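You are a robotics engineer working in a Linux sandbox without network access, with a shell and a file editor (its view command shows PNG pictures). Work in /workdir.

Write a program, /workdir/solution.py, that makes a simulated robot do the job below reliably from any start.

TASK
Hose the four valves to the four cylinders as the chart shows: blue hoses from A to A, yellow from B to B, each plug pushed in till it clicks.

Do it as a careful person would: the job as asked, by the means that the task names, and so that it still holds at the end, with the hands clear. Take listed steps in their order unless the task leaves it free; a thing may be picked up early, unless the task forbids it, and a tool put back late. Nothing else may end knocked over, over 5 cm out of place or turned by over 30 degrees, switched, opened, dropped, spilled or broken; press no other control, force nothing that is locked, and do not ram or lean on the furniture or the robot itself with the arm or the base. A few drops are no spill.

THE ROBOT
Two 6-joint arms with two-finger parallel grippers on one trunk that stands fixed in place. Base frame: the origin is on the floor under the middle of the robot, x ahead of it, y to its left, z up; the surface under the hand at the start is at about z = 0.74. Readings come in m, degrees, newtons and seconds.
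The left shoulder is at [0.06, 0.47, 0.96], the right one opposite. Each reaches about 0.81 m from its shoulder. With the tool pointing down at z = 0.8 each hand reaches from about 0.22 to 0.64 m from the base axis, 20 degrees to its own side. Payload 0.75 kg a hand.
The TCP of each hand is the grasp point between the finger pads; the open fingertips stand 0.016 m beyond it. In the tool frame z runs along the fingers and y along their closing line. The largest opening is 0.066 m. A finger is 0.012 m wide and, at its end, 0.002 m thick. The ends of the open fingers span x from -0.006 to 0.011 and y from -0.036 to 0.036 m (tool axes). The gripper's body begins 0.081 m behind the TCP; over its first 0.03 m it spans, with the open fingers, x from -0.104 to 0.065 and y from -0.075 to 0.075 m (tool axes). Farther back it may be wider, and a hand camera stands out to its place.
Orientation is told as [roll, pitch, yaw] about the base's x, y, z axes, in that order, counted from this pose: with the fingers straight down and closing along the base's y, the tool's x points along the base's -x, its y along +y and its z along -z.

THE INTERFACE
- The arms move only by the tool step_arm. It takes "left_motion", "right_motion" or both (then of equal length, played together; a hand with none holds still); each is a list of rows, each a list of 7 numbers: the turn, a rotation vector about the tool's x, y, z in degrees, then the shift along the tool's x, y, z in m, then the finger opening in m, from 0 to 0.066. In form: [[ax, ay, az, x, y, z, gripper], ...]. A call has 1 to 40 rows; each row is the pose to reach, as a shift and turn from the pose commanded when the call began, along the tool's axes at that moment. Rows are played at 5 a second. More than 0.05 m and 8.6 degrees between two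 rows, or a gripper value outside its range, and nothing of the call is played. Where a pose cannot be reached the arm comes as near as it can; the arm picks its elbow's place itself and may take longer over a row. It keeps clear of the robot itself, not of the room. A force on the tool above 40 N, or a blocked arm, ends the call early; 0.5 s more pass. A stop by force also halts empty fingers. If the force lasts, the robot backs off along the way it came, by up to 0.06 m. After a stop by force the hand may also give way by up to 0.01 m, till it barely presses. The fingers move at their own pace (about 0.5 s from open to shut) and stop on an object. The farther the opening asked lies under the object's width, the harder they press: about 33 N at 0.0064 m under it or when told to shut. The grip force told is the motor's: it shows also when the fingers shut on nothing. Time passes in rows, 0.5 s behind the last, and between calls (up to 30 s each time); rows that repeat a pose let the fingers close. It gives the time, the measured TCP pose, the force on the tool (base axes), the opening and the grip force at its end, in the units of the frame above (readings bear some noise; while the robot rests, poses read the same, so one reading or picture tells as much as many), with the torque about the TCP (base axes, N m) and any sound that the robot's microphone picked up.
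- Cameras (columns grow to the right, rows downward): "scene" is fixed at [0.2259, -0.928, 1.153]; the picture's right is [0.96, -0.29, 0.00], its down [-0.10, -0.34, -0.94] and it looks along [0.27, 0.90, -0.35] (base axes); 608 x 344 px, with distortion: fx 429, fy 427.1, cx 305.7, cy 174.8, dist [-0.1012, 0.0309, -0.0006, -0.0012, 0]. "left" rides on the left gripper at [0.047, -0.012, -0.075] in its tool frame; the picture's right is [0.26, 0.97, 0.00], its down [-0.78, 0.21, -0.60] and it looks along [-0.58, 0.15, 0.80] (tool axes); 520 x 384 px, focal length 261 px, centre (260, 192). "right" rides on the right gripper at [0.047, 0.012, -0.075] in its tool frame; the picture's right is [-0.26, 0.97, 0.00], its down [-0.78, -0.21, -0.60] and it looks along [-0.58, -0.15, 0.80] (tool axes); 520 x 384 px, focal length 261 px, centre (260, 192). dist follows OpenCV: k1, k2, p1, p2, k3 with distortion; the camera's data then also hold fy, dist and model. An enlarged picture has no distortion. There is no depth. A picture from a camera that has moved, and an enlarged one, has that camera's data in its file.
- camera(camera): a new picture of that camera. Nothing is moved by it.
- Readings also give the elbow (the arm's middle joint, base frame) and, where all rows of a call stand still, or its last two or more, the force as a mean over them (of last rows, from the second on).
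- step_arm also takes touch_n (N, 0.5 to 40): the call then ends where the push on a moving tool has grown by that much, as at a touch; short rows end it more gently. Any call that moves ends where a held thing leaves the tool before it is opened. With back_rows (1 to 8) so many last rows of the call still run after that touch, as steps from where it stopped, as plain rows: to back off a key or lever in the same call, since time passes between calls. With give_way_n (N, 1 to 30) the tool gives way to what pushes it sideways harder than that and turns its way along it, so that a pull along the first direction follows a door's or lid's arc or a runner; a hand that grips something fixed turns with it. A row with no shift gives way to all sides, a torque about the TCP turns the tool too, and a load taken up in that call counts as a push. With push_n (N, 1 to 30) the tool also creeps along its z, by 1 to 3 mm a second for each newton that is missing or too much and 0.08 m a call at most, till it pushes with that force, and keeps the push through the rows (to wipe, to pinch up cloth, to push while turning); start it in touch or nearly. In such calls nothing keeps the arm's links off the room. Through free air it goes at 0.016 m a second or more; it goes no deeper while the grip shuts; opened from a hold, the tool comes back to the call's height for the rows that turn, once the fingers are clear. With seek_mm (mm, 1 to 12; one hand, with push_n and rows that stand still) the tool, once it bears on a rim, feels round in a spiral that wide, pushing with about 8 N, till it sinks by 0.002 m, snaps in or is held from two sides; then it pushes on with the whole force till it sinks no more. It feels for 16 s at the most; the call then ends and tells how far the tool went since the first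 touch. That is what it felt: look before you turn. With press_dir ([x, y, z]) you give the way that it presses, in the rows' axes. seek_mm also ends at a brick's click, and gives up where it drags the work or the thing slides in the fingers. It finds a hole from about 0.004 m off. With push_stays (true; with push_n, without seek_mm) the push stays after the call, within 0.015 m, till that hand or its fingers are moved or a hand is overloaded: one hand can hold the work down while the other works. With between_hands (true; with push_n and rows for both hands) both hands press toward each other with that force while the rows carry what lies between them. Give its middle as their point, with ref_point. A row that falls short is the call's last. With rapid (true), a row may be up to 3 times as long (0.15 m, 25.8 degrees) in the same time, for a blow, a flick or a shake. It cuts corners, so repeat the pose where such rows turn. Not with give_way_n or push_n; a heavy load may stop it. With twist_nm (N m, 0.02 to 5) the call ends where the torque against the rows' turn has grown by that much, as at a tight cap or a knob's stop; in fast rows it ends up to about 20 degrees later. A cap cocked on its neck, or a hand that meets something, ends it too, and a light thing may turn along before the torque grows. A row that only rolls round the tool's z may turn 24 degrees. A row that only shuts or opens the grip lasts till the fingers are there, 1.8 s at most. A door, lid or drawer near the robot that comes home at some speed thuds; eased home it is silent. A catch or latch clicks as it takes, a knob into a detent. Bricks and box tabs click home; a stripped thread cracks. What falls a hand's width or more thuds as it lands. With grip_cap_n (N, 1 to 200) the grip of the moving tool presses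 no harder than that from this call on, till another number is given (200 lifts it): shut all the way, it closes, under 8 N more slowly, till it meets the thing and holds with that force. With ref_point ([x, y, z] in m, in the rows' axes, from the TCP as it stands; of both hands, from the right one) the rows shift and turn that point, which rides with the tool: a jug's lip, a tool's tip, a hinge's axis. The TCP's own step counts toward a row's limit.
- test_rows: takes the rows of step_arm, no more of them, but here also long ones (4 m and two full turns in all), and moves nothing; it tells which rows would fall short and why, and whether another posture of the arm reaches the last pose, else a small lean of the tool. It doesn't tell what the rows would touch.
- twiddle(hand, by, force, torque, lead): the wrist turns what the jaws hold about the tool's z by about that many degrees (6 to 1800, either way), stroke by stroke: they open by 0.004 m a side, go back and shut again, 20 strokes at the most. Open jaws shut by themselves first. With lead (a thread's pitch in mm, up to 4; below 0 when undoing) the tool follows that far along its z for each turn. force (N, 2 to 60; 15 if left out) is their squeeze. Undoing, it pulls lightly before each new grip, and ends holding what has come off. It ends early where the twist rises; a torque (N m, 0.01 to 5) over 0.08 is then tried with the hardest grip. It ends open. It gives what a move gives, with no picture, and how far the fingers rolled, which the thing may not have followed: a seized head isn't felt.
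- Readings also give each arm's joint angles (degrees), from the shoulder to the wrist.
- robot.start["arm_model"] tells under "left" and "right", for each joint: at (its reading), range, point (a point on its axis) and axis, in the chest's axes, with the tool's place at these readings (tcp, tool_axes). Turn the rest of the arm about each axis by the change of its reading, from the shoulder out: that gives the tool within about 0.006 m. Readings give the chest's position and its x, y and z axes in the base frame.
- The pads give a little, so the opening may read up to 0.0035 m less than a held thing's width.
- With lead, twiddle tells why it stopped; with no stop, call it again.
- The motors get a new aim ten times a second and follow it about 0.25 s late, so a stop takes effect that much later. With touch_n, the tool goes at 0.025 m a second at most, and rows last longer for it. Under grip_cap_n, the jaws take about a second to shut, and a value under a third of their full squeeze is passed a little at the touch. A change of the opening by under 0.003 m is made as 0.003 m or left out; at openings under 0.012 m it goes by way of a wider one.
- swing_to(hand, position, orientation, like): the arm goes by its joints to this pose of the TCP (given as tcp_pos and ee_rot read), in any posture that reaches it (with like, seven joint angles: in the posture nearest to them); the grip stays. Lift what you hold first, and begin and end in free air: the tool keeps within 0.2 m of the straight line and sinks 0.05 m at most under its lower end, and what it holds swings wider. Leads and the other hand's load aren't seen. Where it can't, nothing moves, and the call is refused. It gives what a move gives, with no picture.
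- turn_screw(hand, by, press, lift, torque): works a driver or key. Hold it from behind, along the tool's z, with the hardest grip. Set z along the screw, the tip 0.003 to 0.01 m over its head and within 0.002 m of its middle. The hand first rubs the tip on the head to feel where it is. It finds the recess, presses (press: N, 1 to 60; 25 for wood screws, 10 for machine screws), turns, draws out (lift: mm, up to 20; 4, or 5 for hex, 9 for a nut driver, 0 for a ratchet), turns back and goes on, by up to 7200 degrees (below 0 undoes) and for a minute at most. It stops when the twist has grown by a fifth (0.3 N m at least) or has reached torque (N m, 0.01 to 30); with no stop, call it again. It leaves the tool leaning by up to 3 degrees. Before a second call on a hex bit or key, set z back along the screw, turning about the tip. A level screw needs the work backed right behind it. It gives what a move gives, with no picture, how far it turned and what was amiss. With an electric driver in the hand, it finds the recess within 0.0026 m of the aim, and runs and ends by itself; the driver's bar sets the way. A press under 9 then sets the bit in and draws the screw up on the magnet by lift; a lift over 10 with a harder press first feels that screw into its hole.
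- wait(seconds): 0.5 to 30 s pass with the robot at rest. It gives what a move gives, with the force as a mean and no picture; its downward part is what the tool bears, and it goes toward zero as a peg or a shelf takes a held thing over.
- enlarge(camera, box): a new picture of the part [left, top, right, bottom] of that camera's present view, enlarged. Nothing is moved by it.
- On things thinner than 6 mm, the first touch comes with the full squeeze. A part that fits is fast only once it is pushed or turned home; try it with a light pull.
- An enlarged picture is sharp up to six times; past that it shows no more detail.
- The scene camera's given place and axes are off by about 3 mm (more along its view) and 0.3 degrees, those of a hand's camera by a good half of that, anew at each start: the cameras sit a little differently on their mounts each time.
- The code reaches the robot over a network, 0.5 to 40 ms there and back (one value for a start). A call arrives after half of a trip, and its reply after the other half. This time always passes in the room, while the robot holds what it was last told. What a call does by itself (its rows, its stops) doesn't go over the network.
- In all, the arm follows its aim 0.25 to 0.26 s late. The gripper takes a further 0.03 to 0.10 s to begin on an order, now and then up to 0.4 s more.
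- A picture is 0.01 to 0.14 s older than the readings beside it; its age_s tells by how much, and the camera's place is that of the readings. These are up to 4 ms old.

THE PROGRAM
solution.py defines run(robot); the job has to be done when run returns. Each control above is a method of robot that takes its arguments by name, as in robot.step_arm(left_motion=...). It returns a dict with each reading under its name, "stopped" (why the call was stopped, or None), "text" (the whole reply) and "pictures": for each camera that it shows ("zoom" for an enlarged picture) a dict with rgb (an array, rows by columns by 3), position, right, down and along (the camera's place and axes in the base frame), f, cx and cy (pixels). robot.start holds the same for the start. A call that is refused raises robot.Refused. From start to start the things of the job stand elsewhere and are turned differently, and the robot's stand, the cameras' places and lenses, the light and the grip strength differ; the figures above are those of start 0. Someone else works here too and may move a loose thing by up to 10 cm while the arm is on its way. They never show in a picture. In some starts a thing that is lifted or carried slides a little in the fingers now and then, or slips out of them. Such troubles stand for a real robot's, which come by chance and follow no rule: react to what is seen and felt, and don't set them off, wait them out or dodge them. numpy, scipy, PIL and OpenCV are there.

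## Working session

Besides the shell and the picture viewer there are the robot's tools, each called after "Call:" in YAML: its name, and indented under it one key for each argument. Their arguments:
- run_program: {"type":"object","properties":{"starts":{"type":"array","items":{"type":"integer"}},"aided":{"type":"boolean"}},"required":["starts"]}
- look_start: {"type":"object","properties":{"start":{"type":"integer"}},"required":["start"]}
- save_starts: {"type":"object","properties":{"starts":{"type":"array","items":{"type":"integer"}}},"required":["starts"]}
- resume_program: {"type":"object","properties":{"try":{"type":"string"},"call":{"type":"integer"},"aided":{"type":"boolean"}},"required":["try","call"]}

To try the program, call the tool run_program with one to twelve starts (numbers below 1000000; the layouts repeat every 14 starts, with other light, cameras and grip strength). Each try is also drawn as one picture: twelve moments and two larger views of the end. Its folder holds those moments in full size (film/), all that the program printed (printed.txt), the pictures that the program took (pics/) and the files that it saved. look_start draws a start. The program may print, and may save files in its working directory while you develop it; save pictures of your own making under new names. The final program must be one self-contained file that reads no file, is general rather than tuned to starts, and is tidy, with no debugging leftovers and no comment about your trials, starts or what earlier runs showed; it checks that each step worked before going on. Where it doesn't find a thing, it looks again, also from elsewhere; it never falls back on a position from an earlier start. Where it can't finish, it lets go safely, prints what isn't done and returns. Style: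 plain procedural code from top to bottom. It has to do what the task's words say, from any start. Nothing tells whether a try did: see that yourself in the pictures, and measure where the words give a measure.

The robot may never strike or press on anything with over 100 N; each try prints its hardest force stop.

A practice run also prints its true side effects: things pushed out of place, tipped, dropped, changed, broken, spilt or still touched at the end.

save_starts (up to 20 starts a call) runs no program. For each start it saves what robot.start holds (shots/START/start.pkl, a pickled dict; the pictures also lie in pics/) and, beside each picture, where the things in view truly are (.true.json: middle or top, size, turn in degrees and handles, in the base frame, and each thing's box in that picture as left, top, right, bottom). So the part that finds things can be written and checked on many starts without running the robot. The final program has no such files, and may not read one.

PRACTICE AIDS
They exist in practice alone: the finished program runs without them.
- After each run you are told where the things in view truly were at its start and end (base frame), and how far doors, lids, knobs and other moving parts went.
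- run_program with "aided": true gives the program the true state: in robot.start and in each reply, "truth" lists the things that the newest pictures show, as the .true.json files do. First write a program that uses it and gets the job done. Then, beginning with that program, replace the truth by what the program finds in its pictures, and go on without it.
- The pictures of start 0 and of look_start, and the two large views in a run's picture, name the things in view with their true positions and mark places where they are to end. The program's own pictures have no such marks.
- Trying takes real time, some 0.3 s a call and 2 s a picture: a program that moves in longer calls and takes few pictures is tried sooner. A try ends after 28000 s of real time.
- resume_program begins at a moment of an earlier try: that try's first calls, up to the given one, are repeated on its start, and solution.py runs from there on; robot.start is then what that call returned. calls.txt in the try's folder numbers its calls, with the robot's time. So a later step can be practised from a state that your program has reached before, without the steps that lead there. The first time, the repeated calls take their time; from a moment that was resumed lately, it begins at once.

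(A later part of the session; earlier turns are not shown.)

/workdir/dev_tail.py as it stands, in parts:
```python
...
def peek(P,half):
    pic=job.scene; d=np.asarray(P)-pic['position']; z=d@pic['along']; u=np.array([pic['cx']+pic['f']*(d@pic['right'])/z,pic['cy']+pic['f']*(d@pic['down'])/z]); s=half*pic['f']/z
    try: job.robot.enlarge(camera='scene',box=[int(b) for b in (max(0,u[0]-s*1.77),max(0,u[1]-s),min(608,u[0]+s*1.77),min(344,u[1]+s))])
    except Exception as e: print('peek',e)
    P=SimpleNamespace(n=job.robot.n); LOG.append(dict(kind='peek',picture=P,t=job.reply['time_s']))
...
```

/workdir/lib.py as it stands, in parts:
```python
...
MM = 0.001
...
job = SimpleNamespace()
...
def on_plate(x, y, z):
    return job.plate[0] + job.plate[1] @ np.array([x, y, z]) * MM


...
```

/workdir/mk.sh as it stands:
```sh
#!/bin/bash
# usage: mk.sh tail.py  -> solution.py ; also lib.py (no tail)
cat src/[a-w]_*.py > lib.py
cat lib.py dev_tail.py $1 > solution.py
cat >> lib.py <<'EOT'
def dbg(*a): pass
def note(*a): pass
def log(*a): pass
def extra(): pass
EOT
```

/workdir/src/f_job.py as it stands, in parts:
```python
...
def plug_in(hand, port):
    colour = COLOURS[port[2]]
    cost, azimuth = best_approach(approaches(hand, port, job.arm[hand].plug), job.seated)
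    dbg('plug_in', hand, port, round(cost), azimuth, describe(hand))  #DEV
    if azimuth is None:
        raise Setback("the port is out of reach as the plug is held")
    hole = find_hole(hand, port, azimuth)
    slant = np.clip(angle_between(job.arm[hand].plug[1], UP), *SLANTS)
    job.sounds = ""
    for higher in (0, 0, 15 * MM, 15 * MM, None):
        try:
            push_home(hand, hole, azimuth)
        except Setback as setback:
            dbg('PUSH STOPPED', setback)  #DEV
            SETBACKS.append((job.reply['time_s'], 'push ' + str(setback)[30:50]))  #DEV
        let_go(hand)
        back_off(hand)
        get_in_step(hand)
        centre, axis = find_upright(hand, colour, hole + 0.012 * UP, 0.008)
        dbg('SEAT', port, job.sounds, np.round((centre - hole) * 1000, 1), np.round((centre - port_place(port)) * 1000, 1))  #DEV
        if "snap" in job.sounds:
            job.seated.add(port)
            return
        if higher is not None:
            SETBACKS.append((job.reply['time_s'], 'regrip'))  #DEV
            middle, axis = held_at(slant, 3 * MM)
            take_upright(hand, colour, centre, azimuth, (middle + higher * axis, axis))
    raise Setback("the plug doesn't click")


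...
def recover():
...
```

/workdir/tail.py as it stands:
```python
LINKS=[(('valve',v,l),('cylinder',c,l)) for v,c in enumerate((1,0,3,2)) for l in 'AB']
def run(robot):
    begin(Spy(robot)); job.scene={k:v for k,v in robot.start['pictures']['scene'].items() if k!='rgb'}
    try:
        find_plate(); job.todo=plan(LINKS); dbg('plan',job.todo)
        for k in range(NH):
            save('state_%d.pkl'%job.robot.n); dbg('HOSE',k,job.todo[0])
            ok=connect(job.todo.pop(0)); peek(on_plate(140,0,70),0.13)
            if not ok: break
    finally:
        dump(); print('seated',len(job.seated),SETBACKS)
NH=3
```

```bash
cd /workdir && cat src/c_plug.py src/e_steps.py; cat ld.py st.py sim.py
```

```text
# ---------------------------------------------------------------- plugs in pictures

# A plug is given by the middle of its coloured sleeve and its axis, which points to the steel stem.
SLEEVE_RADIUS, SLEEVE_HALF, STEM_END = np.array([6.4, 11, 22]) * MM
HOLE_RADIUS = 3.5 * MM
SLEEVE_SIDE, COLOUR_EDGE, STEEL = range(3)
# Flanks as (from, to, radius there, radius there, points, kind); in mm along the axis.
FLANKS = ((-9, 9, 6.4, 6.4, 10, SLEEVE_SIDE), (14, 20, 3, 3, 5, STEEL), (-13.5, -18, 4.03, 3.19, 4, STEEL))


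def tint(rgb, colour):
    r, g, b = np.moveaxis(rgb, -1, 0)
    return b - r if colour == "blue" else np.minimum(r, 1.25 * g) - b


def colour_map(picture, colour):
    """For each pixel, from 0 to 1, how surely it has a hose's colour."""
    rgb = smooth(picture.rgb, 0.7)
    return np.clip((tint(rgb, colour) / (rgb.max(2) + 20) - 0.3) / 0.2, 0, 1)


def in_fingers(points, width):
    """Which points, in the tool frame, lie inside the fingers."""
    x, y, back = points[..., 0], np.abs(points[..., 1]) - width / 2, 16.5 * MM - points[..., 2]
    return (back > 0) & (y > -0.5 * MM) & (y < 3 * MM + 0.43 * back) & (np.abs(x - 2.5 * MM) < 5.5 * MM + 0.25 * back)


def outline(eye, centre, axis):
    """Points, tangents, outward directions and kinds along a plug's outline as seen from the eye."""
    height = (eye - centre) @ axis
    distance = np.linalg.norm(eye - centre - axis * height)
    front = unit(eye - centre - axis * height)
    across = np.cross(axis, front)
    rows = []
    for start, end, first, last, count, kind in FLANKS:
        for station, radius in zip(np.linspace(start, end, count) * MM, np.linspace(first, last, count) * MM):
            k = min(radius / distance, 1)
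            rows += [(centre + station * axis + radius * (side * np.sqrt(1 - k * k) * across + k * front),
                      axis, side * across, kind) for side in (-1, 1)]
    rim, ends, middle = np.linspace(-66, 66, 12), np.r_[-75:-45:10, 55:85:10], np.linspace(-40, 40, 6)
    arcs = [(10.7, 6.43, rim, 1, COLOUR_EDGE)] if height < SLEEVE_HALF else [(11, 6.1, 180 + ends, 1, COLOUR_EDGE)]
    if height > -SLEEVE_HALF:
        arcs += [(-11, 6.1, rim, -1, COLOUR_EDGE)]
    else:
        arcs += [(-11, 6.1, 180 + ends, -1, COLOUR_EDGE), (-11, 4.5, middle, -1, COLOUR_EDGE)]
    arcs += [(-19, 3, middle * 0.6, 1, COLOUR_EDGE) if height > -19 * MM else (-19, 2, middle, 1, COLOUR_EDGE),
             (22, 2.2, middle + 180 * (height > STEM_END), 1, STEEL)]
    for station, radius, angles, facing, kind in arcs:
        rows += [(centre + station * MM * axis + radius * MM * (np.sin(a) * across + np.cos(a) * front),
                  np.cos(a) * across - np.sin(a) * front, facing * axis, kind) for a in np.radians(angles)]
    return [np.array(column) for column in zip(*rows)]


def plug_edges(picture, layers, centre, axis, search, holder):
    """Outline points of a plug with the edges that the picture shows near them."""
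    eye = picture.camera[0]
    points, tangents, outwards, kinds = outline(eye, centre, axis)
    per_metre = picture.f / np.linalg.norm(centre - eye)
    trust = np.array([0.3, 0.4, 0.25 if search < 1.1 * MM else 0.01])
    search = max(2, search * per_metre)
    pixels = project(picture, points)
    normals = unit(project(picture, points + 1e-5 * tangents) - pixels)[:, ::-1] * [1, -1]
    normals *= np.sign(((project(picture, points + 1e-5 * outwards) - pixels) * normals).sum(1))[:, None]
    steps = np.arange(-search - 1.5, search + 1.6, 0.5)
    strip = sample(layers, pixels[:, None] + steps[None, :, None] * normals[:, None])
    drop, steps, rows = strip[:, :-4] - strip[:, 4:], steps[2:-2], np.arange(len(points))
    steel = (kinds == STEEL)[:, None]
    slope = np.where(steel, np.abs(drop[..., 1]), drop[..., 0])
    score = np.where(steel, slope / (strip[..., 1].max(1, keepdims=True) + 20), drop[..., 2])
    best = (score * (1 - 0.5 * (steps / search) ** 2)).argmax(1)
    weights = np.clip((score[rows, best] - 0.03) / 0.1, 0, 1) * trust[kinds]
    best = np.where(np.abs(np.arange(len(steps)) - best[:, None]) <= 2, slope, -np.inf).argmax(1)
    best = np.clip(best, 1, len(steps) - 2)
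    offsets = steps[best] + 0.5 * peak_offset(*(slope[rows, best + k] for k in (-1, 0, 1)))
    shown = inside(picture, pixels, 2)
    if holder:
        p, R = holder
        sight = points[:, None] + unit(eye - points)[:, None] * np.linspace(0, 0.02, 11)[:, None]
        shown &= ~in_fingers((sight - p) @ R, 2 * SLEEVE_RADIUS).any(1)
    return SimpleNamespace(picture=picture, points=points[shown], normals=normals[shown], kinds=kinds[shown],
                           goals=(pixels + normals * offsets[:, None])[shown], weights=weights[shown],
                           search=search, noise=max(0.5, 0.1 * MM * per_metre), per_metre=per_metre)


def fit_plug(pictures, colour, centre, axis, prior, holder=None, searches=(2, 1.4, 1, 0.7, 0.5)):
    """Fits a plug to its outline in pictures. prior(centre, axis) gives further misses, in spreads.

    Also gives the share of the outline that fits."""
    def moved(x):
        R = rot(x[3:5] @ hinges)
        return centre + x[:3] * MM, R @ axis, R

    def misses(x):
        c, a, R = moved(x)
        girth = 0.12 * MM * x[5]  # the sleeve has facets, so its width changes as it rolls
        return np.concatenate([(((project(e.picture, c + (e.points - centre) @ R.T) - e.goals) * e.normals).sum(1)
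                                + girth * e.per_metre * (e.kinds == SLEEVE_SIDE)) / e.noise for e in edges]
                              + [prior(c, a), x[5:]])

    blurred = [smooth(picture.rgb, 0.8) for picture in pictures]
    layers = [np.dstack([tint(rgb, colour), rgb.mean(2), tint(rgb, colour) / (rgb.max(2) + 20)]) for rgb in blurred]
    for search in searches:
        edges = [plug_edges(picture, layer, centre, axis, search * MM, holder)
                 for picture, layer in zip(pictures, layers)]
        clear = np.concatenate([e.weights for e in edges])
        width = np.concatenate([np.full(len(e.points), e.search / e.noise) for e in edges])
        hinges, x = np.linalg.svd(axis[None])[2][1:], np.zeros(6)
        for spread in (0.7, 0.7, 0.4, 0.4):
            miss = misses(x)
            J = np.stack([(misses(x + d) - miss) / 1e-3 for d in 1e-3 * np.eye(6)], 1)
            weights = np.ones(len(miss))
            weights[:len(clear)] = clear / (1 + (miss[:len(clear)] / (width * spread)) ** 2) ** 2
            x -= np.linalg.solve(J.T @ (J * weights[:, None]) + 1e-4 * np.eye(6), J.T @ (weights * miss))
        centre, axis, _ = moved(x)
    fitting = (np.abs(miss[:len(clear)]) < 2.5) & (clear > 0.03)
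    job.edges = edges  #DEV
    return centre, axis, fitting.sum() / max(len(fitting), 20)


def fit_hole(picture, port):
    """Where the hole of a port lies near its expected place, and the share of its rim that shows.

    The hole's floor is shiny, so it may look darker or brighter than the collar."""
    image = np.log(smooth(picture.rgb, 1).mean(2) + 15)
    radial = np.array([level(a) for a in range(0, 360, 10)])
    per_mm = picture.f * MM / np.linalg.norm(port - picture.camera[0])
    rim, collar = (project(picture, port + radius * radial) for radius in (HOLE_RADIUS, 1.5 * HOLE_RADIUS))
    normals = unit(np.roll(rim, 1, 0) - np.roll(rim, -1, 0))[:, ::-1] * [1, -1]

    def contrast(pixels):
        return np.abs(sample(image, pixels + 0.2 * per_mm * normals) - sample(image, pixels - 0.2 * per_mm * normals))

    shifts = np.array(list(itertools.product(np.arange(-2.4, 2.5, 0.15), repeat=2)))[:, None] * per_mm
    on_rim, on_collar = (np.tanh(contrast(ring + shifts) / 0.06).mean(1) for ring in (rim, collar))
    shift = shifts[(on_rim - 0.5 * on_collar).argmax(), 0]
    steps = np.linspace(-0.5, 0.5, 41) * per_mm
    strength = contrast(rim + shift + steps[:, None, None] * normals)
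    peaks = np.maximum(strength - 0.7 * strength.max(0), 1e-9)
    offsets, A = steps @ peaks / peaks.sum(0), np.c_[normals, np.ones(len(rim))]
    clear = np.clip(strength.max(0) / 0.03 - 0.7, 0, 1) * inside(picture, rim + shift, 3)
    found = least_squares(lambda x: np.r_[clear * (A @ x - offsets), 0.1 * x], np.zeros(3), loss="cauchy",
                          f_scale=0.1 * per_mm)
    sight = unit(rays(picture, (project(picture, port) + shift + found.x[:2])[None])[0])
    share = np.mean((clear > 0.5) & (np.abs(found.fun[:-3]) < 0.16 * per_mm))
    return picture.camera[0] + sight * ((port - picture.camera[0]) @ sight), share


def silhouette(picture, centre, axis, start, end, radius):
    across = unit(np.cross(axis, centre - picture.camera[0]))
    a = np.arange(16)[:, None] * np.pi / 8
    ring = radius * (np.cos(a) * across + np.sin(a) * np.cross(axis, across))
    ends = np.r_[centre + start * axis + ring, centre + end * axis + ring]
    return cv2.convexHull(project(picture, ends).astype(np.float32))[:, 0]


def spot_plug(picture, colour, centre, axis, radius, turns=(0,), scales=(1,)):
    """The best match of a plug's silhouette within a radius of where it is expected: score, centre, axis."""
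    eye, look = picture.camera
    depth = (centre - eye) @ look[:, 2]
    shrink = min(1, depth / picture.f / MM)
    found = cv2.resize(colour_map(picture, colour), None, fx=shrink, fy=shrink, interpolation=cv2.INTER_AREA)
    expected = project(picture, centre)
    pixels = (np.dstack(np.meshgrid(*map(np.arange, found.shape[::-1]))) + 0.5) / shrink
    off = np.linalg.norm(pixels - expected, axis=2) * depth / (radius * picture.f)
    best = (-np.inf, centre, axis)
    for scale, angle in itertools.product(scales, turns):
        c, a, half = eye + (centre - eye) * scale, rot(unit(centre - eye) * angle) @ axis, int(45 / min(scale, 1))
        masks = []
        for part in np.array([(-11, 11, 6.5), (-13.5, 13.5, 9), (-20, 20, 3), (-28, -22, 2)]) * MM:
            masks.append(np.zeros((2 * half + 1,) * 2, np.uint8))
            corners = (silhouette(picture, c, a, *part) - expected) * shrink + half
            cv2.fillConvexPoly(masks[-1], np.int32(corners * 16), 255, cv2.LINE_AA, 4)
        sleeve, halo, steel, hose = np.float32(masks)
        parts = sleeve, np.maximum(halo - sleeve, 0), np.maximum(steel - sleeve, 0), hose
        template = sum(weight * part / max(part.sum(), 255) for weight, part in zip((1, -0.7, -0.3, 0.15), parts))
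        score = cv2.filter2D(found, -1, template, borderType=cv2.BORDER_CONSTANT)
        score = np.where(off < 1, score - 0.1 * off ** 2, -9)
        at = np.unravel_index(score.argmax(), score.shape)
        if score[at] > best[0]:
            best = score[at], eye + rays(picture, pixels[at][None])[0] * depth * scale, a
    return best


def lying(centre, axis):
    """The prior for a plug that lies on the table."""
    return np.array([(centre[2] - on_plate(0, 0, 0)[2] - SLEEVE_RADIUS) / (0.7 * MM), axis[2] / 0.03])


def tail_lead(picture, found, centre, axis):
    """How much more the hose's colour runs on behind a plug than in front of it."""
    along, across = np.meshgrid(np.arange(22, 42) * MM, np.arange(-2, 3) * MM)
    sideways = unit(np.cross(axis, centre - picture.camera[0]))
    behind, ahead = (sample(found, project(picture, centre + way * along[..., None] * axis
                                           + across[..., None] * sideways)).max(0).mean() for way in (-1, 1))
    return behind - ahead


def plugs_on_table(picture, colour):
    """The plugs that lie on the table, each with how much hose lies where the fingers would come down."""
    xs, ys = np.arange(0.1, 0.95, MM), np.arange(-0.7, 0.7, MM)
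    ground = np.stack(np.meshgrid(xs, ys, [on_plate(0, 0, 0)[2] + SLEEVE_RADIUS], indexing="ij"), -1)[:, :, 0]
    pixels, local = project(picture, ground), (ground - job.plate[0]) @ job.plate[1] / MM
    free = (np.abs(local[..., 1]) > PLATE_HALF_WIDTH - 25) | (local[..., 0] < 0) | (local[..., 0] > PLATE_LENGTH)
    found = colour_map(picture, colour)
    thick = cv2.blur(sample(found, pixels) * inside(picture, pixels) * free, (9, 9))
    _, _, stats, middles = cv2.connectedComponentsWithStats(np.uint8(thick > 0.85))
    plugs = []
    for j, i in np.rint(middles[1:][stats[1:, 4] >= 15]).astype(int):
        score, centre, axis = spot_plug(picture, colour, ground[i, j], level(0), 0.008, range(0, 180, 15))
        sight = centre - picture.camera[0]
        centre, axis, _ = fit_plug([picture], colour, centre, unit(axis - sight * axis[2] / sight[2]), lying)
        lead = tail_lead(picture, found, centre, axis)
        centre, axis, share = fit_plug([picture], colour, centre, axis if lead > 0 else -axis, lying)
        dbg('  plug', np.round(centre, 3), round(azimuth_of(axis)), round(score, 2), round(share, 2), round(lead, 2))  #DEV
        if score > 0.5 and share > 0.5 and abs(lead) > 0.15:
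            along, across = np.meshgrid(np.arange(-22, 9) * MM, np.r_[-22:-9, 10:23] * MM)
            beside = centre + along[..., None] * axis + across[..., None] * np.cross(UP, axis)
            clutter = sample(found, project(picture, beside)).mean() + 0.2 * max(0, 0.7 - abs(lead))
            plugs.append(SimpleNamespace(centre=centre, axis=axis, clutter=clutter))
    return plugs


# ---------------------------------------------------------------- getting ready

# Outer points of the gripper in the tool frame: fingertips, bar, camera and the bracket opposite it.
HULL = np.array([(x, s * y, z) for s in (-1, 1) for x, y, z in (
    (2, 36, 16), (30, 75, -81), (-30, 75, -81), (66, 25, -72), (-104, 21, -98), (-104, 21, -140))]) * MM


def off_platform(hand, command):
    """Whether a command keeps the gripper clear of the platform that the robot's arms stand on."""
    p, R = read_pose(hand, command)
    hull = p + HULL @ R.T
    return np.all((hull[:, 0] > 0.184) | (hull[:, 2] > 0.855))


def parked(hand):
    p = np.array([0.33, 0.28 * SIDE[hand], 1.04])
    return posture(hand, p, slanted(-UP, level(heading(hand, p)), 15))


def viewpoints(hand, target, count):
    """Postures, as unlike each other as can be, from which the hand's camera sees the target."""
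    found = []
    for swing, slant, roll, distance in itertools.product((0, -30, 30), (15, 0, 30, -15), (0, -40, 40, -80, 80),
                                                          (0.33, 0.28)):
        R = slanted(-UP, level(heading(hand, target) + swing), slant) @ rot_z(roll)
        p = aimed(hand, R, target, distance)
        q, hull = posture(hand, p, R), p + HULL @ R.T
        if ease(q) > 5 and hull[:, 2].min() > TABLE + 0.13 and hull[:, 0].max() < target[0] + 0.12:
            found.append(q)
    chosen = found[:1]
    while len(chosen) < min(count, len(found)):
        chosen.append(max(found, key=lambda q: min(np.linalg.norm((q - c) * [2, 2, 2, 2, 2, 0.7]) for c in chosen)))
    return chosen


def find_plate():
    """Finds the plate and calibrates both arms on it."""
    for hand in HANDS:
        swing(hand, parked(hand))
    for hand in HANDS:
        for x, y in ((0.43, 0), (0.4, 0.12), (0.4, -0.12), (0.52, 0), (0.33, 0)):
            target = on_plate(*PLATE_MIDDLE / MM) if job.plate else np.array([x, y, TABLE + 0.04])
            views = viewpoints(hand, target, 1)
            if views:
                travel({hand: views})
                if note_plate(hand, shoot(hand), rough=True):
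                    calibrate()
                    break
        else:
            return False
        left_over = viewpoints(hand, on_plate(*PLATE_MIDDLE / MM), 7)[1:]
        while left_over:
            left_over.sort(key=lambda q: np.abs(q - joints(hand)).max())
            travel({hand: [left_over.pop(0)]})
            picture = shoot(hand)
            if note_plate(hand, picture) or note_plate(hand, picture, rough=True):
                calibrate()
        travel({hand: [parked(hand)]})
    return all(sum(view[0] == hand for view in job.views) >= 4 for hand in HANDS)


# ---------------------------------------------------------------- planning

SLANTS = (48, 56)
FINGERTIP = np.array([7, 0, 16]) * MM
AJAR = 0.024
COLOURS = {"A": "blue", "B": "yellow"}
PORTS = [(kind, k, letter) for kind in ("valve", "cylinder") for k in range(4) for letter in "AB"]


def port_place(port):
    kind, k, letter = port
    if kind == "valve":
        return on_plate(VALVE_X[letter], VALVE_Y[k], VALVE_TOP)
    return on_plate(CYLINDER_X[letter], CYLINDER_Y[k], CYLINDER_TOP)


def held_at(slant, deeper=0.0):
    """A plug's middle and axis in the tool frame when it is held at this slant."""
    across, _, axis = rot_y(slant).T
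    return FINGERTIP - 4 * MM * axis + (deeper + 6 * MM - 9 * MM * across[0]) * across, axis


def upright(held, tip, azimuth):
    """The tool pose that holds a plug upright with the stem's end at `tip`."""
    centre, axis = held
    R = slanted(-UP, level(azimuth), 90) @ slanted(axis, UP, 90).T
    return tip - R @ (centre + STEM_END * axis), R


def gripper_balls(hand):
    """Middles, in the tool frame, and radii of balls that cover the camera, the bar and the half-open fingers."""
    balls = [(52, -14 * SIDE[hand], -86, 21)] + [(0, y, -105, 32) for y in (-50, 0, 50)]
    balls += [(2.5, s * (AJAR / 2 / MM + 1.5 + 0.22 * back), 16 - back, 5.5 + 0.22 * back)
              for s in (-1, 1) for back in (15, 30, 45, 60)]
    return np.array(balls)[:, :3] * MM, np.array(balls)[:, 3] * MM


def approaches(hand, port, held):
    """Azimuths from which a hand can plug a port, the cost of each, and what a plug in each other port adds."""
    place, others = port_place(port), np.array([port_place(other) for other in PORTS])
    (middles, radii), elsewhere, found = gripper_balls(hand), np.array([other != port for other in PORTS]), []
    for azimuth in np.arange(-100, 1, 5) * SIDE[hand]:
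        p, R = upright(held, place - 0.011 * UP, azimuth)
        room = min(ease(posture(hand, p + height * UP, R)) for height in (0, 0.06))
        if room < 0 or not off_platform(hand, pressing(hand, posture(hand, p, R), place, -30)):
            continue
        offsets = (p + middles @ R.T)[:, None] - others

        def crowding(height, radius):
            gaps = np.hypot(np.linalg.norm(offsets[..., :2], axis=2), np.maximum(offsets[..., 2] - height, 0))
            return np.maximum(6 - ((gaps - radii[:, None]).min(0) - radius) / MM, 0) ** 2

        sight = np.linspace(place, p + R @ job.arm[hand].mount[0], 12)[3:, None, :2] - others[:, :2]
        hiding = np.maximum(14 - np.linalg.norm(sight, axis=2).min(0) / MM, 0) ** 2
        added = (crowding(0.024, SLEEVE_RADIUS) + 0.05 * crowding(0.06, 0.004) + hiding) * elsewhere
        strain = 0.3 * max(12 - room, 0) ** 2 + 0.001 * (azimuth - heading(hand, place)) ** 2
        found.append((azimuth, strain + crowding(-0.008, 0.008).clip(0, 400) @ elsewhere, added))
    return [np.array(column) for column in zip(*found)]


def best_approach(options, taken):
    """The cost and azimuth of the best approach while these ports have plugs in them."""
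    if not options:
        return 1e6, None
    azimuths, costs, added = options
    costs = costs + added @ [port in taken for port in PORTS]
    return costs.min(), azimuths[costs.argmin()]


def plan(links):
    """Orders the hoses so that the hands meet no earlier plug; gives (hand, port, slant) twice for each."""
    options = {(hand, port, slant): approaches(hand, port, held_at(slant))
               for hand in HANDS for link in links for port in link for slant in SLANTS}

    def end(hand, port, taken):
        cost, slant = min((best_approach(options[hand, port, slant], taken)[0] + 4 * (slant - SLANTS[0]), slant)
                          for slant in SLANTS)
        return cost, (hand, port, slant)

    @functools.cache
    def rest(left):
        if not left:
            return 0, []
        taken, choices = set(job.seated).union(*(link for link in links if link not in left)), []
        for link in left:
            later_cost, later = rest(tuple(other for other in left if other != link))
            for hand, ports in itertools.product(HANDS, (link, link[::-1])):
                first, second = end(hand, ports[0], taken), end(OTHER[hand], ports[1], taken | {ports[0]})
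                choices.append((first[0] + second[0] + later_cost, [(first[1], second[1])] + later))
        return min(choices, key=lambda choice: choice[0])

    dbg('plan cost', round(rest(tuple(links))[0]))  #DEV
    return rest(tuple(links))[1]
from sim import *
import json,glob,sys,os
def rundir(r): return r if os.path.isdir(r) else 'runs/'+r
def picfiles(run):
    d=rundir(run); calls=[int(l.split()[0]) for l in open(d+'/calls.txt') if l.split()[-1] in ('camera','enlarge')]
    files=[f for f in sorted(glob.glob(d+'/pics/*.png'),key=lambda f:int(os.path.basename(f).split('_')[0])) if not os.path.basename(f).startswith('000')]
    return dict(zip(calls[::-1],files[::-1]))
def load(run):
    d=rundir(run); st=sorted(glob.glob(d+'/state_*.pkl'),key=lambda f:int(f.split('_')[-1][:-4]))
    if st: vars(job).update(pickle.load(open(st[0],'rb')))
    F=picfiles(run); L={}
    for e in pickle.load(open(d+'/log.pkl','rb')):
        e['file']=F[e['picture'].n]; L[e['picture'].n]=e
    return L
def pic(e):
    e['picture'].rgb=np.array(Image.open(e['file']).convert('RGB')); return e['picture']
def annotate(e):
    P=pic(e); im=np.uint8(255*(P.rgb/255.)**0.75).copy()
    if e.get('c') is not None:
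        for u in project(P,outline(P.camera[0],e['c'],e['a'])[0]): cv2.circle(im,np.int32(u),1,(255,0,0),-1)
    if e.get('port') is not None:
        for a in range(0,360,30): cv2.circle(im,np.int32(project(P,e['port']+HOLE_RADIUS*level(a))),1,(0,255,0),-1)
    cv2.putText(im,f"{P.n} {e['kind']} {e['t']:.0f}",(4,16),0,0.55,(255,0,255),2)
    return im
if __name__=='__main__':
    # python3 ld.py cols scale run:n,n,n run:kind ...
    ims=[]
    for a in sys.argv[3:]:
        run,ns=a.split(':'); L=load(run)
        for n in ns.split(','):
            for e in ([L[int(n)]] if n.isdigit() else [e for e in L.values() if e['kind']==n]):
                im=annotate(e); cv2.putText(im,run[-7:],(4,36),0,0.5,(255,0,255),1)
                ims.append(cv2.resize(im,None,fx=float(sys.argv[2]),fy=float(sys.argv[2]),interpolation=cv2.INTER_AREA))
    sheet(ims,int(sys.argv[1]))
import sys,glob,re
# one line per plug: port, hand, grip depth, tries, pushes (force:depth), seat height
for d in sorted(sum((glob.glob(f'runs/{a}*') for a in sys.argv[1:]),[])):
    print(d[5:]); cur=None
    for l in open(d+'/dev.log'):
        w=l.split(); k=w[2] if len(w)>2 else ''
        A=[list(map(float,x.replace(',',' ').split())) for x in re.findall(r'\[([-\d\s.,e]+)\]',l)]
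        if k=='plug_in':
            if cur: print(cur)
            m=re.search(r"plug_in (\w)\w+ \('(\w)\w+', (\d), '(\w)'\) (\d+) (\S+) \('slant (\d+)",l); cur=f" {w[0]:>4} {m[1]} {m[2]}{m[3]}{m[4]} az{m[6]:>4} s{m[7]} d{A[0][0]:+.1f} "
        elif k=='hole' and float(w[3])<0.7: cur+=f'H{w[3]} '
        elif k=='try': cur+=f't({A[2][0]:.1f},{A[2][2]:.1f}) '
        elif k=='push': cur+=f"{w[3]}:{A[0][2]:.1f}{'*' if 'snap' in l else ''} "
        elif k=='SEAT': cur+=f'=> {A[0][2]:.1f} | '
    if cur: print(cur)
from lib import *
import pickle
np.set_printoptions(precision=4,suppress=True,linewidth=160)
def offline(s=0,plate=None):
    class R: pass
    r=R(); r.start=pickle.load(open(f'/workdir/shots/{s}/start.pkl','rb')); begin(r)
    if plate is not None: job.plate=(np.array([*plate,TABLE]),np.eye(3))
LAY=[(.355,-.05),(.255,-.05),(.305,0),(.305,-.1),(.255,-.1),(.355,0),(.305,0),(.255,-.05),(.305,-.05),(.255,.05),(.255,.05),(.255,.05),(.355,-.1),(.305,-.05)]
from PIL import Image
def draw_fit(e,c,a,size=300,half=0.028):
    pic=e.picture; u0=project(pic,c); s=size/2/(half*pic.f/np.linalg.norm(c-pic.camera[0]))
    A=np.array([[s,0,size/2-s*(u0[0]-.5)],[0,s,size/2-s*(u0[1]-.5)]]); im=cv2.warpAffine(pic.rgb,A,(size,size),flags=cv2.INTER_CUBIC)
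    im=np.uint8(255*(im/255.)**0.7)
    for u in project(pic,outline(pic.camera[0],c,a)[0]): cv2.circle(im,np.int32((u-u0)*s+size/2),1,(255,0,0),-1)
    for u,w in zip(e.goals,e.weights):
        if w>0.03: cv2.circle(im,np.int32((u-u0)*s+size/2),1,(0,255,0),-1)
    return im
def sheet(ims,cols,out='/workdir/m.png'):
    h=max(i.shape[0] for i in ims); w=max(i.shape[1] for i in ims); W=np.zeros((h*((len(ims)+cols-1)//cols),w*cols,3),np.uint8)
    for k,i in enumerate(ims): W[k//cols*h:k//cols*h+i.shape[0],k%cols*w:k%cols*w+i.shape[1]]=i
    Image.fromarray(W).save(out)
def scatter(series,title='',size=(420,330),lines=()):
    X=np.concatenate([s[0] for s in series]); Y=np.concatenate([s[1] for s in series]); im=np.full((size[1],size[0],3),255,np.uint8)
    x0,x1,y0,y1=X.min(),X.max(),Y.min(),Y.max(); dx=(x1-x0)*.06+1e-9; dy=(y1-y0)*.06+1e-9
    f=lambda x,y:(int((x-x0+dx)/(x1-x0+2*dx)*size[0]),int(size[1]-(y-y0+dy)/(y1-y0+2*dy)*size[1]))
    cv2.line(im,f(x0,0),f(x1,0),(190,190,190)); cv2.line(im,f(0,y0),f(0,y1),(190,190,190))
    for a,b in lines: cv2.line(im,f(x0,a*x0+b),f(x1,a*x1+b),(0,0,0))
    for k,s in enumerate(series):
        for x,y in zip(s[0],s[1]): cv2.circle(im,f(x,y),2,[(220,0,0),(0,0,220),(0,150,0),(200,120,0),(150,0,150),(0,150,150)][k%6],-1)
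    cv2.putText(im,f'{title} x {x0:.2f}..{x1:.2f} y {y0:.2f}..{y1:.2f}',(4,14),0,.45,(0,0,0),1); cv2.rectangle(im,(0,0),(size[0]-1,size[1]-1),(0,0,0))
    return im
```

View /workdir/start0/pics/000_scene.png

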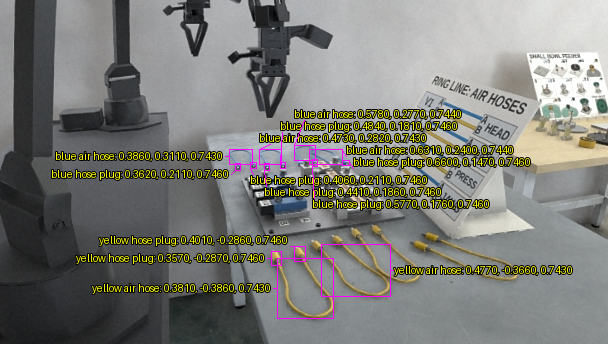

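```bash
cd /workdir && ls runs | tail -20 && python3 st.py 019 && python3 ld.py 3 0.8 $(for d in runs/019_*; do echo ${d#runs/}:peek; done | head -4)
```

```text
012_start1
013_start5
014_start13
015_start1
015_start11
016_start13
016_start2
016_start6
016_start8
017_start2
018_start14
018_start15
018_start17
018_start23
019_start14
019_start15
019_start17
019_start23
019_start26
019_start27
019_start14
   56 l c1A az -25 s48 d-0.5 t(0.6,-5.3) 14:-7.3 20:-11.6* => 10.2 | 
   70 r v0A az  25 s50 d+2.0 t(0.4,-5.4) 14:-10.1* => 11.4 | 
  108 l v3A az -45 s48 d-0.8 t(0.5,-4.9) 14:-11.1* => 10.5 | 
  121 r c2A az  65 s50 d+0.6 H0.58 t(0.1,-5.4) 14:-8.4 20:-12.0* => 10.0 | 
  161 l v3B az -80 s49 d+0.4 t(1.3,-4.6) 14:-6.5 20:-7.0 25:-11.9* => 10.3 | 
  176 r c2B az  60 s46 d-0.9 t(0.4,-6.0) 14:-7.8 20:-11.8* => 10.4 | 
019_start15
   57 l v3B az -95 s50 d+1.4 t(0.5,-5.2) 14:-7.5 20:-11.7* => 9.6 | 
   71 r c2B az  15 s46 d-0.0 t(0.5,-0.9) t(0.7,-5.3) 14:-11.4* => 10.2 | 
  111 l v2B az -90 s50 d+2.5 t(2.4,-0.7) t(-0.3,-5.9) 14:-7.9 20:-12.0* => 9.9 | 
  129 r c3B az  60 s46 d-0.2 t(3.1,-0.3) t(0.2,-5.0) 14:-9.3 20:-11.3* => 10.5 | 
  170 l v2A az -90 s47 d-0.5 t(-0.0,-5.4) 14:-8.2 20:-11.6* => 10.3 | 
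  184 r c3A az  15 s50 d+1.5 t(1.3,-0.6) t(0.7,-5.8) 14:-8.1 20:-9.6 25:-9.7 30:-10.0 34:-11.7 => 12.8 | 14:-8.7 20:-9.0 25:-9.5 30:-10.0 34:-12.4 => 13.1 | 14:-9.0 20:-9.1 25:-9.7 30:-10.0 34:-13.9 => 13.4 | 14:-8.5 20:-9.0 25:-12.5* => 14.5 | 
019_start17
   55 r c2A az  60 s49 d+0.9 t(0.2,-5.7) 14:-11.0* => 10.4 | 
   68 l v3A az -60 s48 d-1.5 t(0.0,-5.0) 14:-7.5 20:-11.6* => 9.6 | 
  109 l v3B az -80 s49 d+2.6 t(0.8,-5.3) 14:-7.7 20:-11.9* => 10.3 | 
  123 r c2B az  60 s46 d-0.8 t(0.6,-4.8) 14:-9.9* => 10.3 | 
  159 l v2A az -40 s48 d-0.7 t(0.3,-5.0) 14:-7.3 20:-11.7* => 10.0 | 
  173 r c3A az  55 s49 d+1.9 t(0.1,-5.3) 14:-9.6 20:-11.2* => 10.4 | 
019_start23
   59 l v0B az -35 s49 d+3.1 t(1.1,-4.8) 14:-8.8 20:-11.4* => 10.5 | 
   73 r c1B az  40 s47 d-0.9 t(0.4,-5.1) 14:-7.5 20:-8.1 25:-12.3* => 10.7 | 
  113 l c0B az -10 s49 d+2.2 t(2.0,-4.8) 14:-7.0 20:-7.5 25:-12.0* => 10.5 | 
  128 r v1B az  40 s46 d-0.8 t(1.9,-0.5) t(0.1,-5.4) 14:-9.3 20:-11.8* => 10.5 | 
  169 l c0A az -15 s47 d-0.3 t(1.3,-4.8) 14:-7.5 20:-11.5* => 10.4 | 
  183 r v1A az  90 s49 d+0.2 t(-0.4,-5.6) 14:-11.5* => 10.4 | 
019_start26
   56 r c2A az  10 s49 d+1.7 t(0.6,-4.8) 14:-9.1 20:-11.9* => 10.5 | 
   70 l v3A az -60 s47 d-2.4 H0.56 t(-0.5,-5.6) 14:-6.8 20:-11.3* => 11.0 | 
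  112 l v3B az -50 s49 d+1.2 t(0.5,-5.5) 14:-7.3 20:-9.6 25:-12.4* => 10.5 | 
  127 r c2B az  55 s46 d-0.9 t(0.1,-4.8) 14:-7.0 20:-12.0* => 10.0 | 
  164 l v2A az -40 s48 d-0.0 t(1.3,-5.4) 14:-7.1 20:-7.9 25:-12.1* => 11.0 | 
  179 r c3A az  55 s49 d+2.7 t(-0.8,-5.0) 14:-8.3 20:-12.0* => 10.2 | 
019_start27
   56 l c1A az -70 s48 d+0.1 t(-0.7,-5.0) 14:-10.4* => 11.4 | 
   69 r v0A az  80 s50 d+2.2 t(1.1,-5.5) 14:-7.6 20:-12.0* => 10.8 | 
  109 l v3B az -85 s51 d+1.5 t(0.7,-4.7) 14:-7.2 20:-11.3* => 10.6 | 
  123 r c2B az  10 s46 d-1.3 t(0.1,-5.2) 14:-7.6 20:-12.0* => 10.4 | 
  166 l v2A az -35 s48 d-0.2 t(0.7,-4.6) 14:-7.6 20:-11.1* => 10.9 | 
  180 r c3A az  60 s50 d+4.5 t(-1.1,-5.1) 14:-8.0 20:-9.2 25:-10.5 30:-12.2 34:-13.3 => 13.1 | 14:-8.7 20:-9.0 25:-10.0 30:-13.6 34:-14.7 => 13.8 | 14:-8.6 20:-8.9 25:-10.1 30:-13.8 34:-14.6 => 13.1 | 14:-8.0 20:-8.8 25:-12.3 30:-17.9* => 13.3 | 
```

View /workdir/m.png

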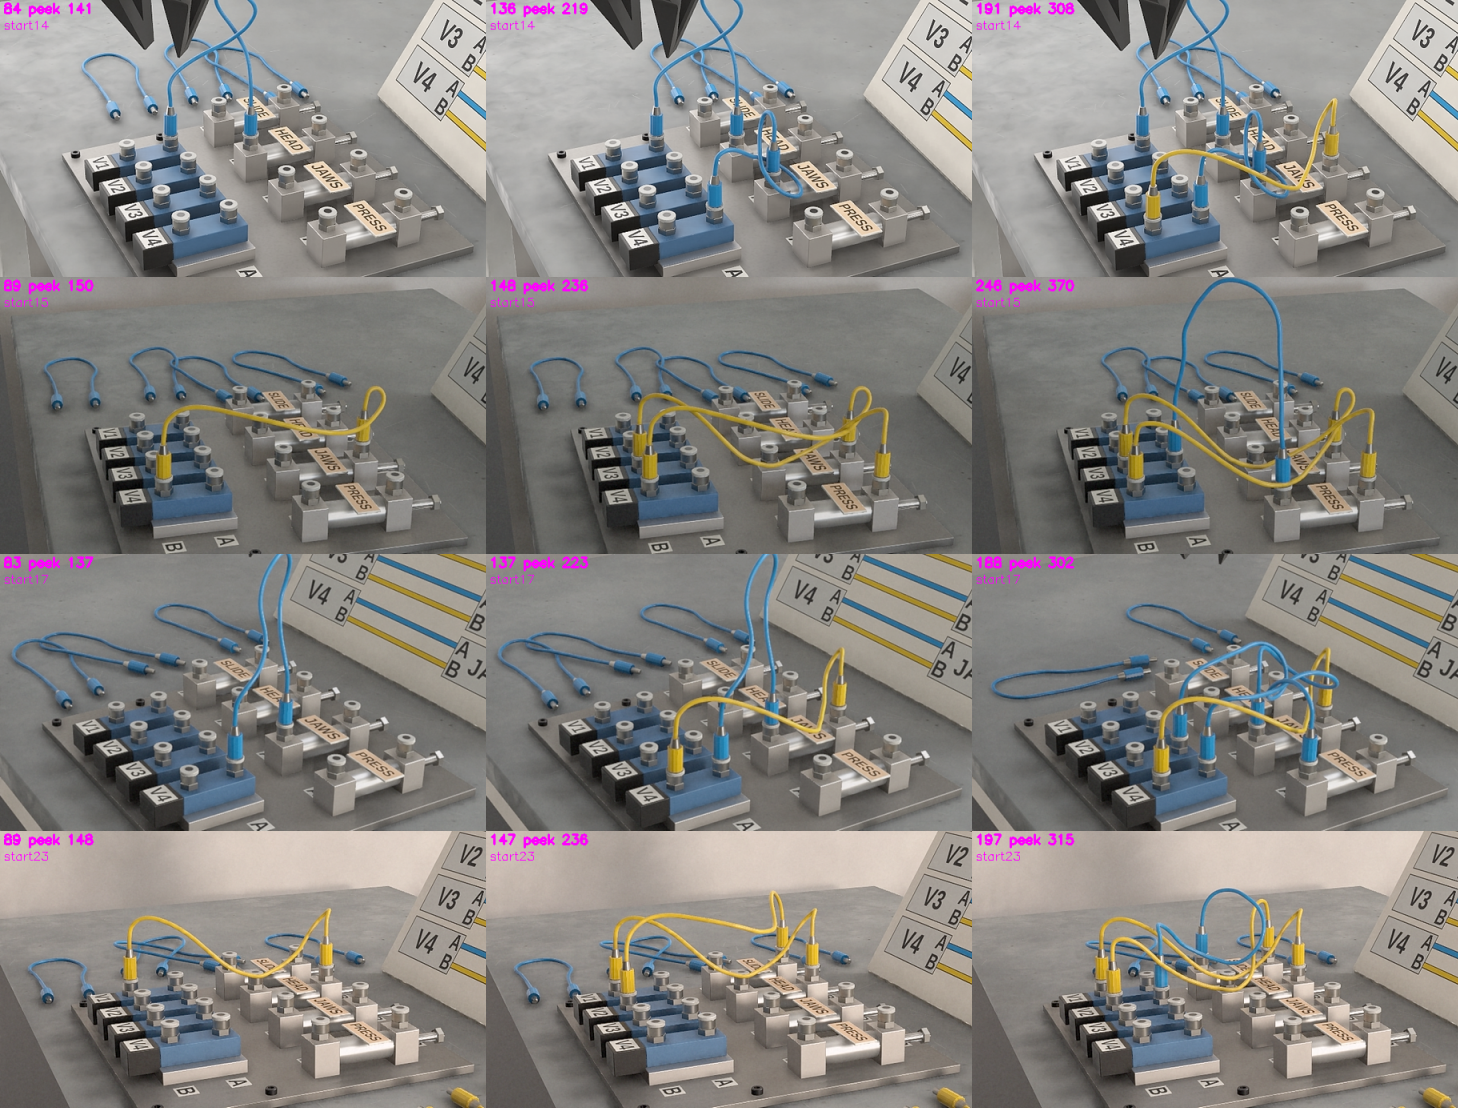

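```bash
cd /workdir && python3 - <<'E'
import re
s=open('src/e_steps.py').read()
s=s.replace("""        for link in left:
            later_cost""","""        for link in [link for link in left if link[0][2] == "A"] or left:
            later_cost""")
s=s.replace('''"""Orders the hoses so that the hands meet no earlier plug; gives (hand, port, slant) twice for each."""''',
'''"""Orders the hoses so that the hands meet no earlier plug; gives (hand, port, slant) twice for each.

    The B hoses come last, as they sag onto the A ports between their ends."""''')
open('src/e_steps.py','w').write(s)
s=open('src/f_job.py').read()
s=s.replace("for higher in (0, 0, 15 * MM, 15 * MM, None):","for higher in (0, None):")
s=s.replace("""        if "snap" in job.sounds:
            job.seated.add(port)
            return
""","""        if (centre - hole)[2] < 12.1 * MM or higher is None:
            job.seated.add(port)
            return
""")
open('src/f_job.py','w').write(s)
s=open('tail.py').read()
s=s.replace("NH=3","NH=8").replace("            if not ok: break\n","            if not ok: recover()\n").replace("peek(on_plate(140,0,70),0.13)","peek(on_plate(140,0,90),0.14)")
open('tail.py','w').write(s)
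E
./mk.sh tail.py && python3 -c "import solution"
```

```text
(no output)
```

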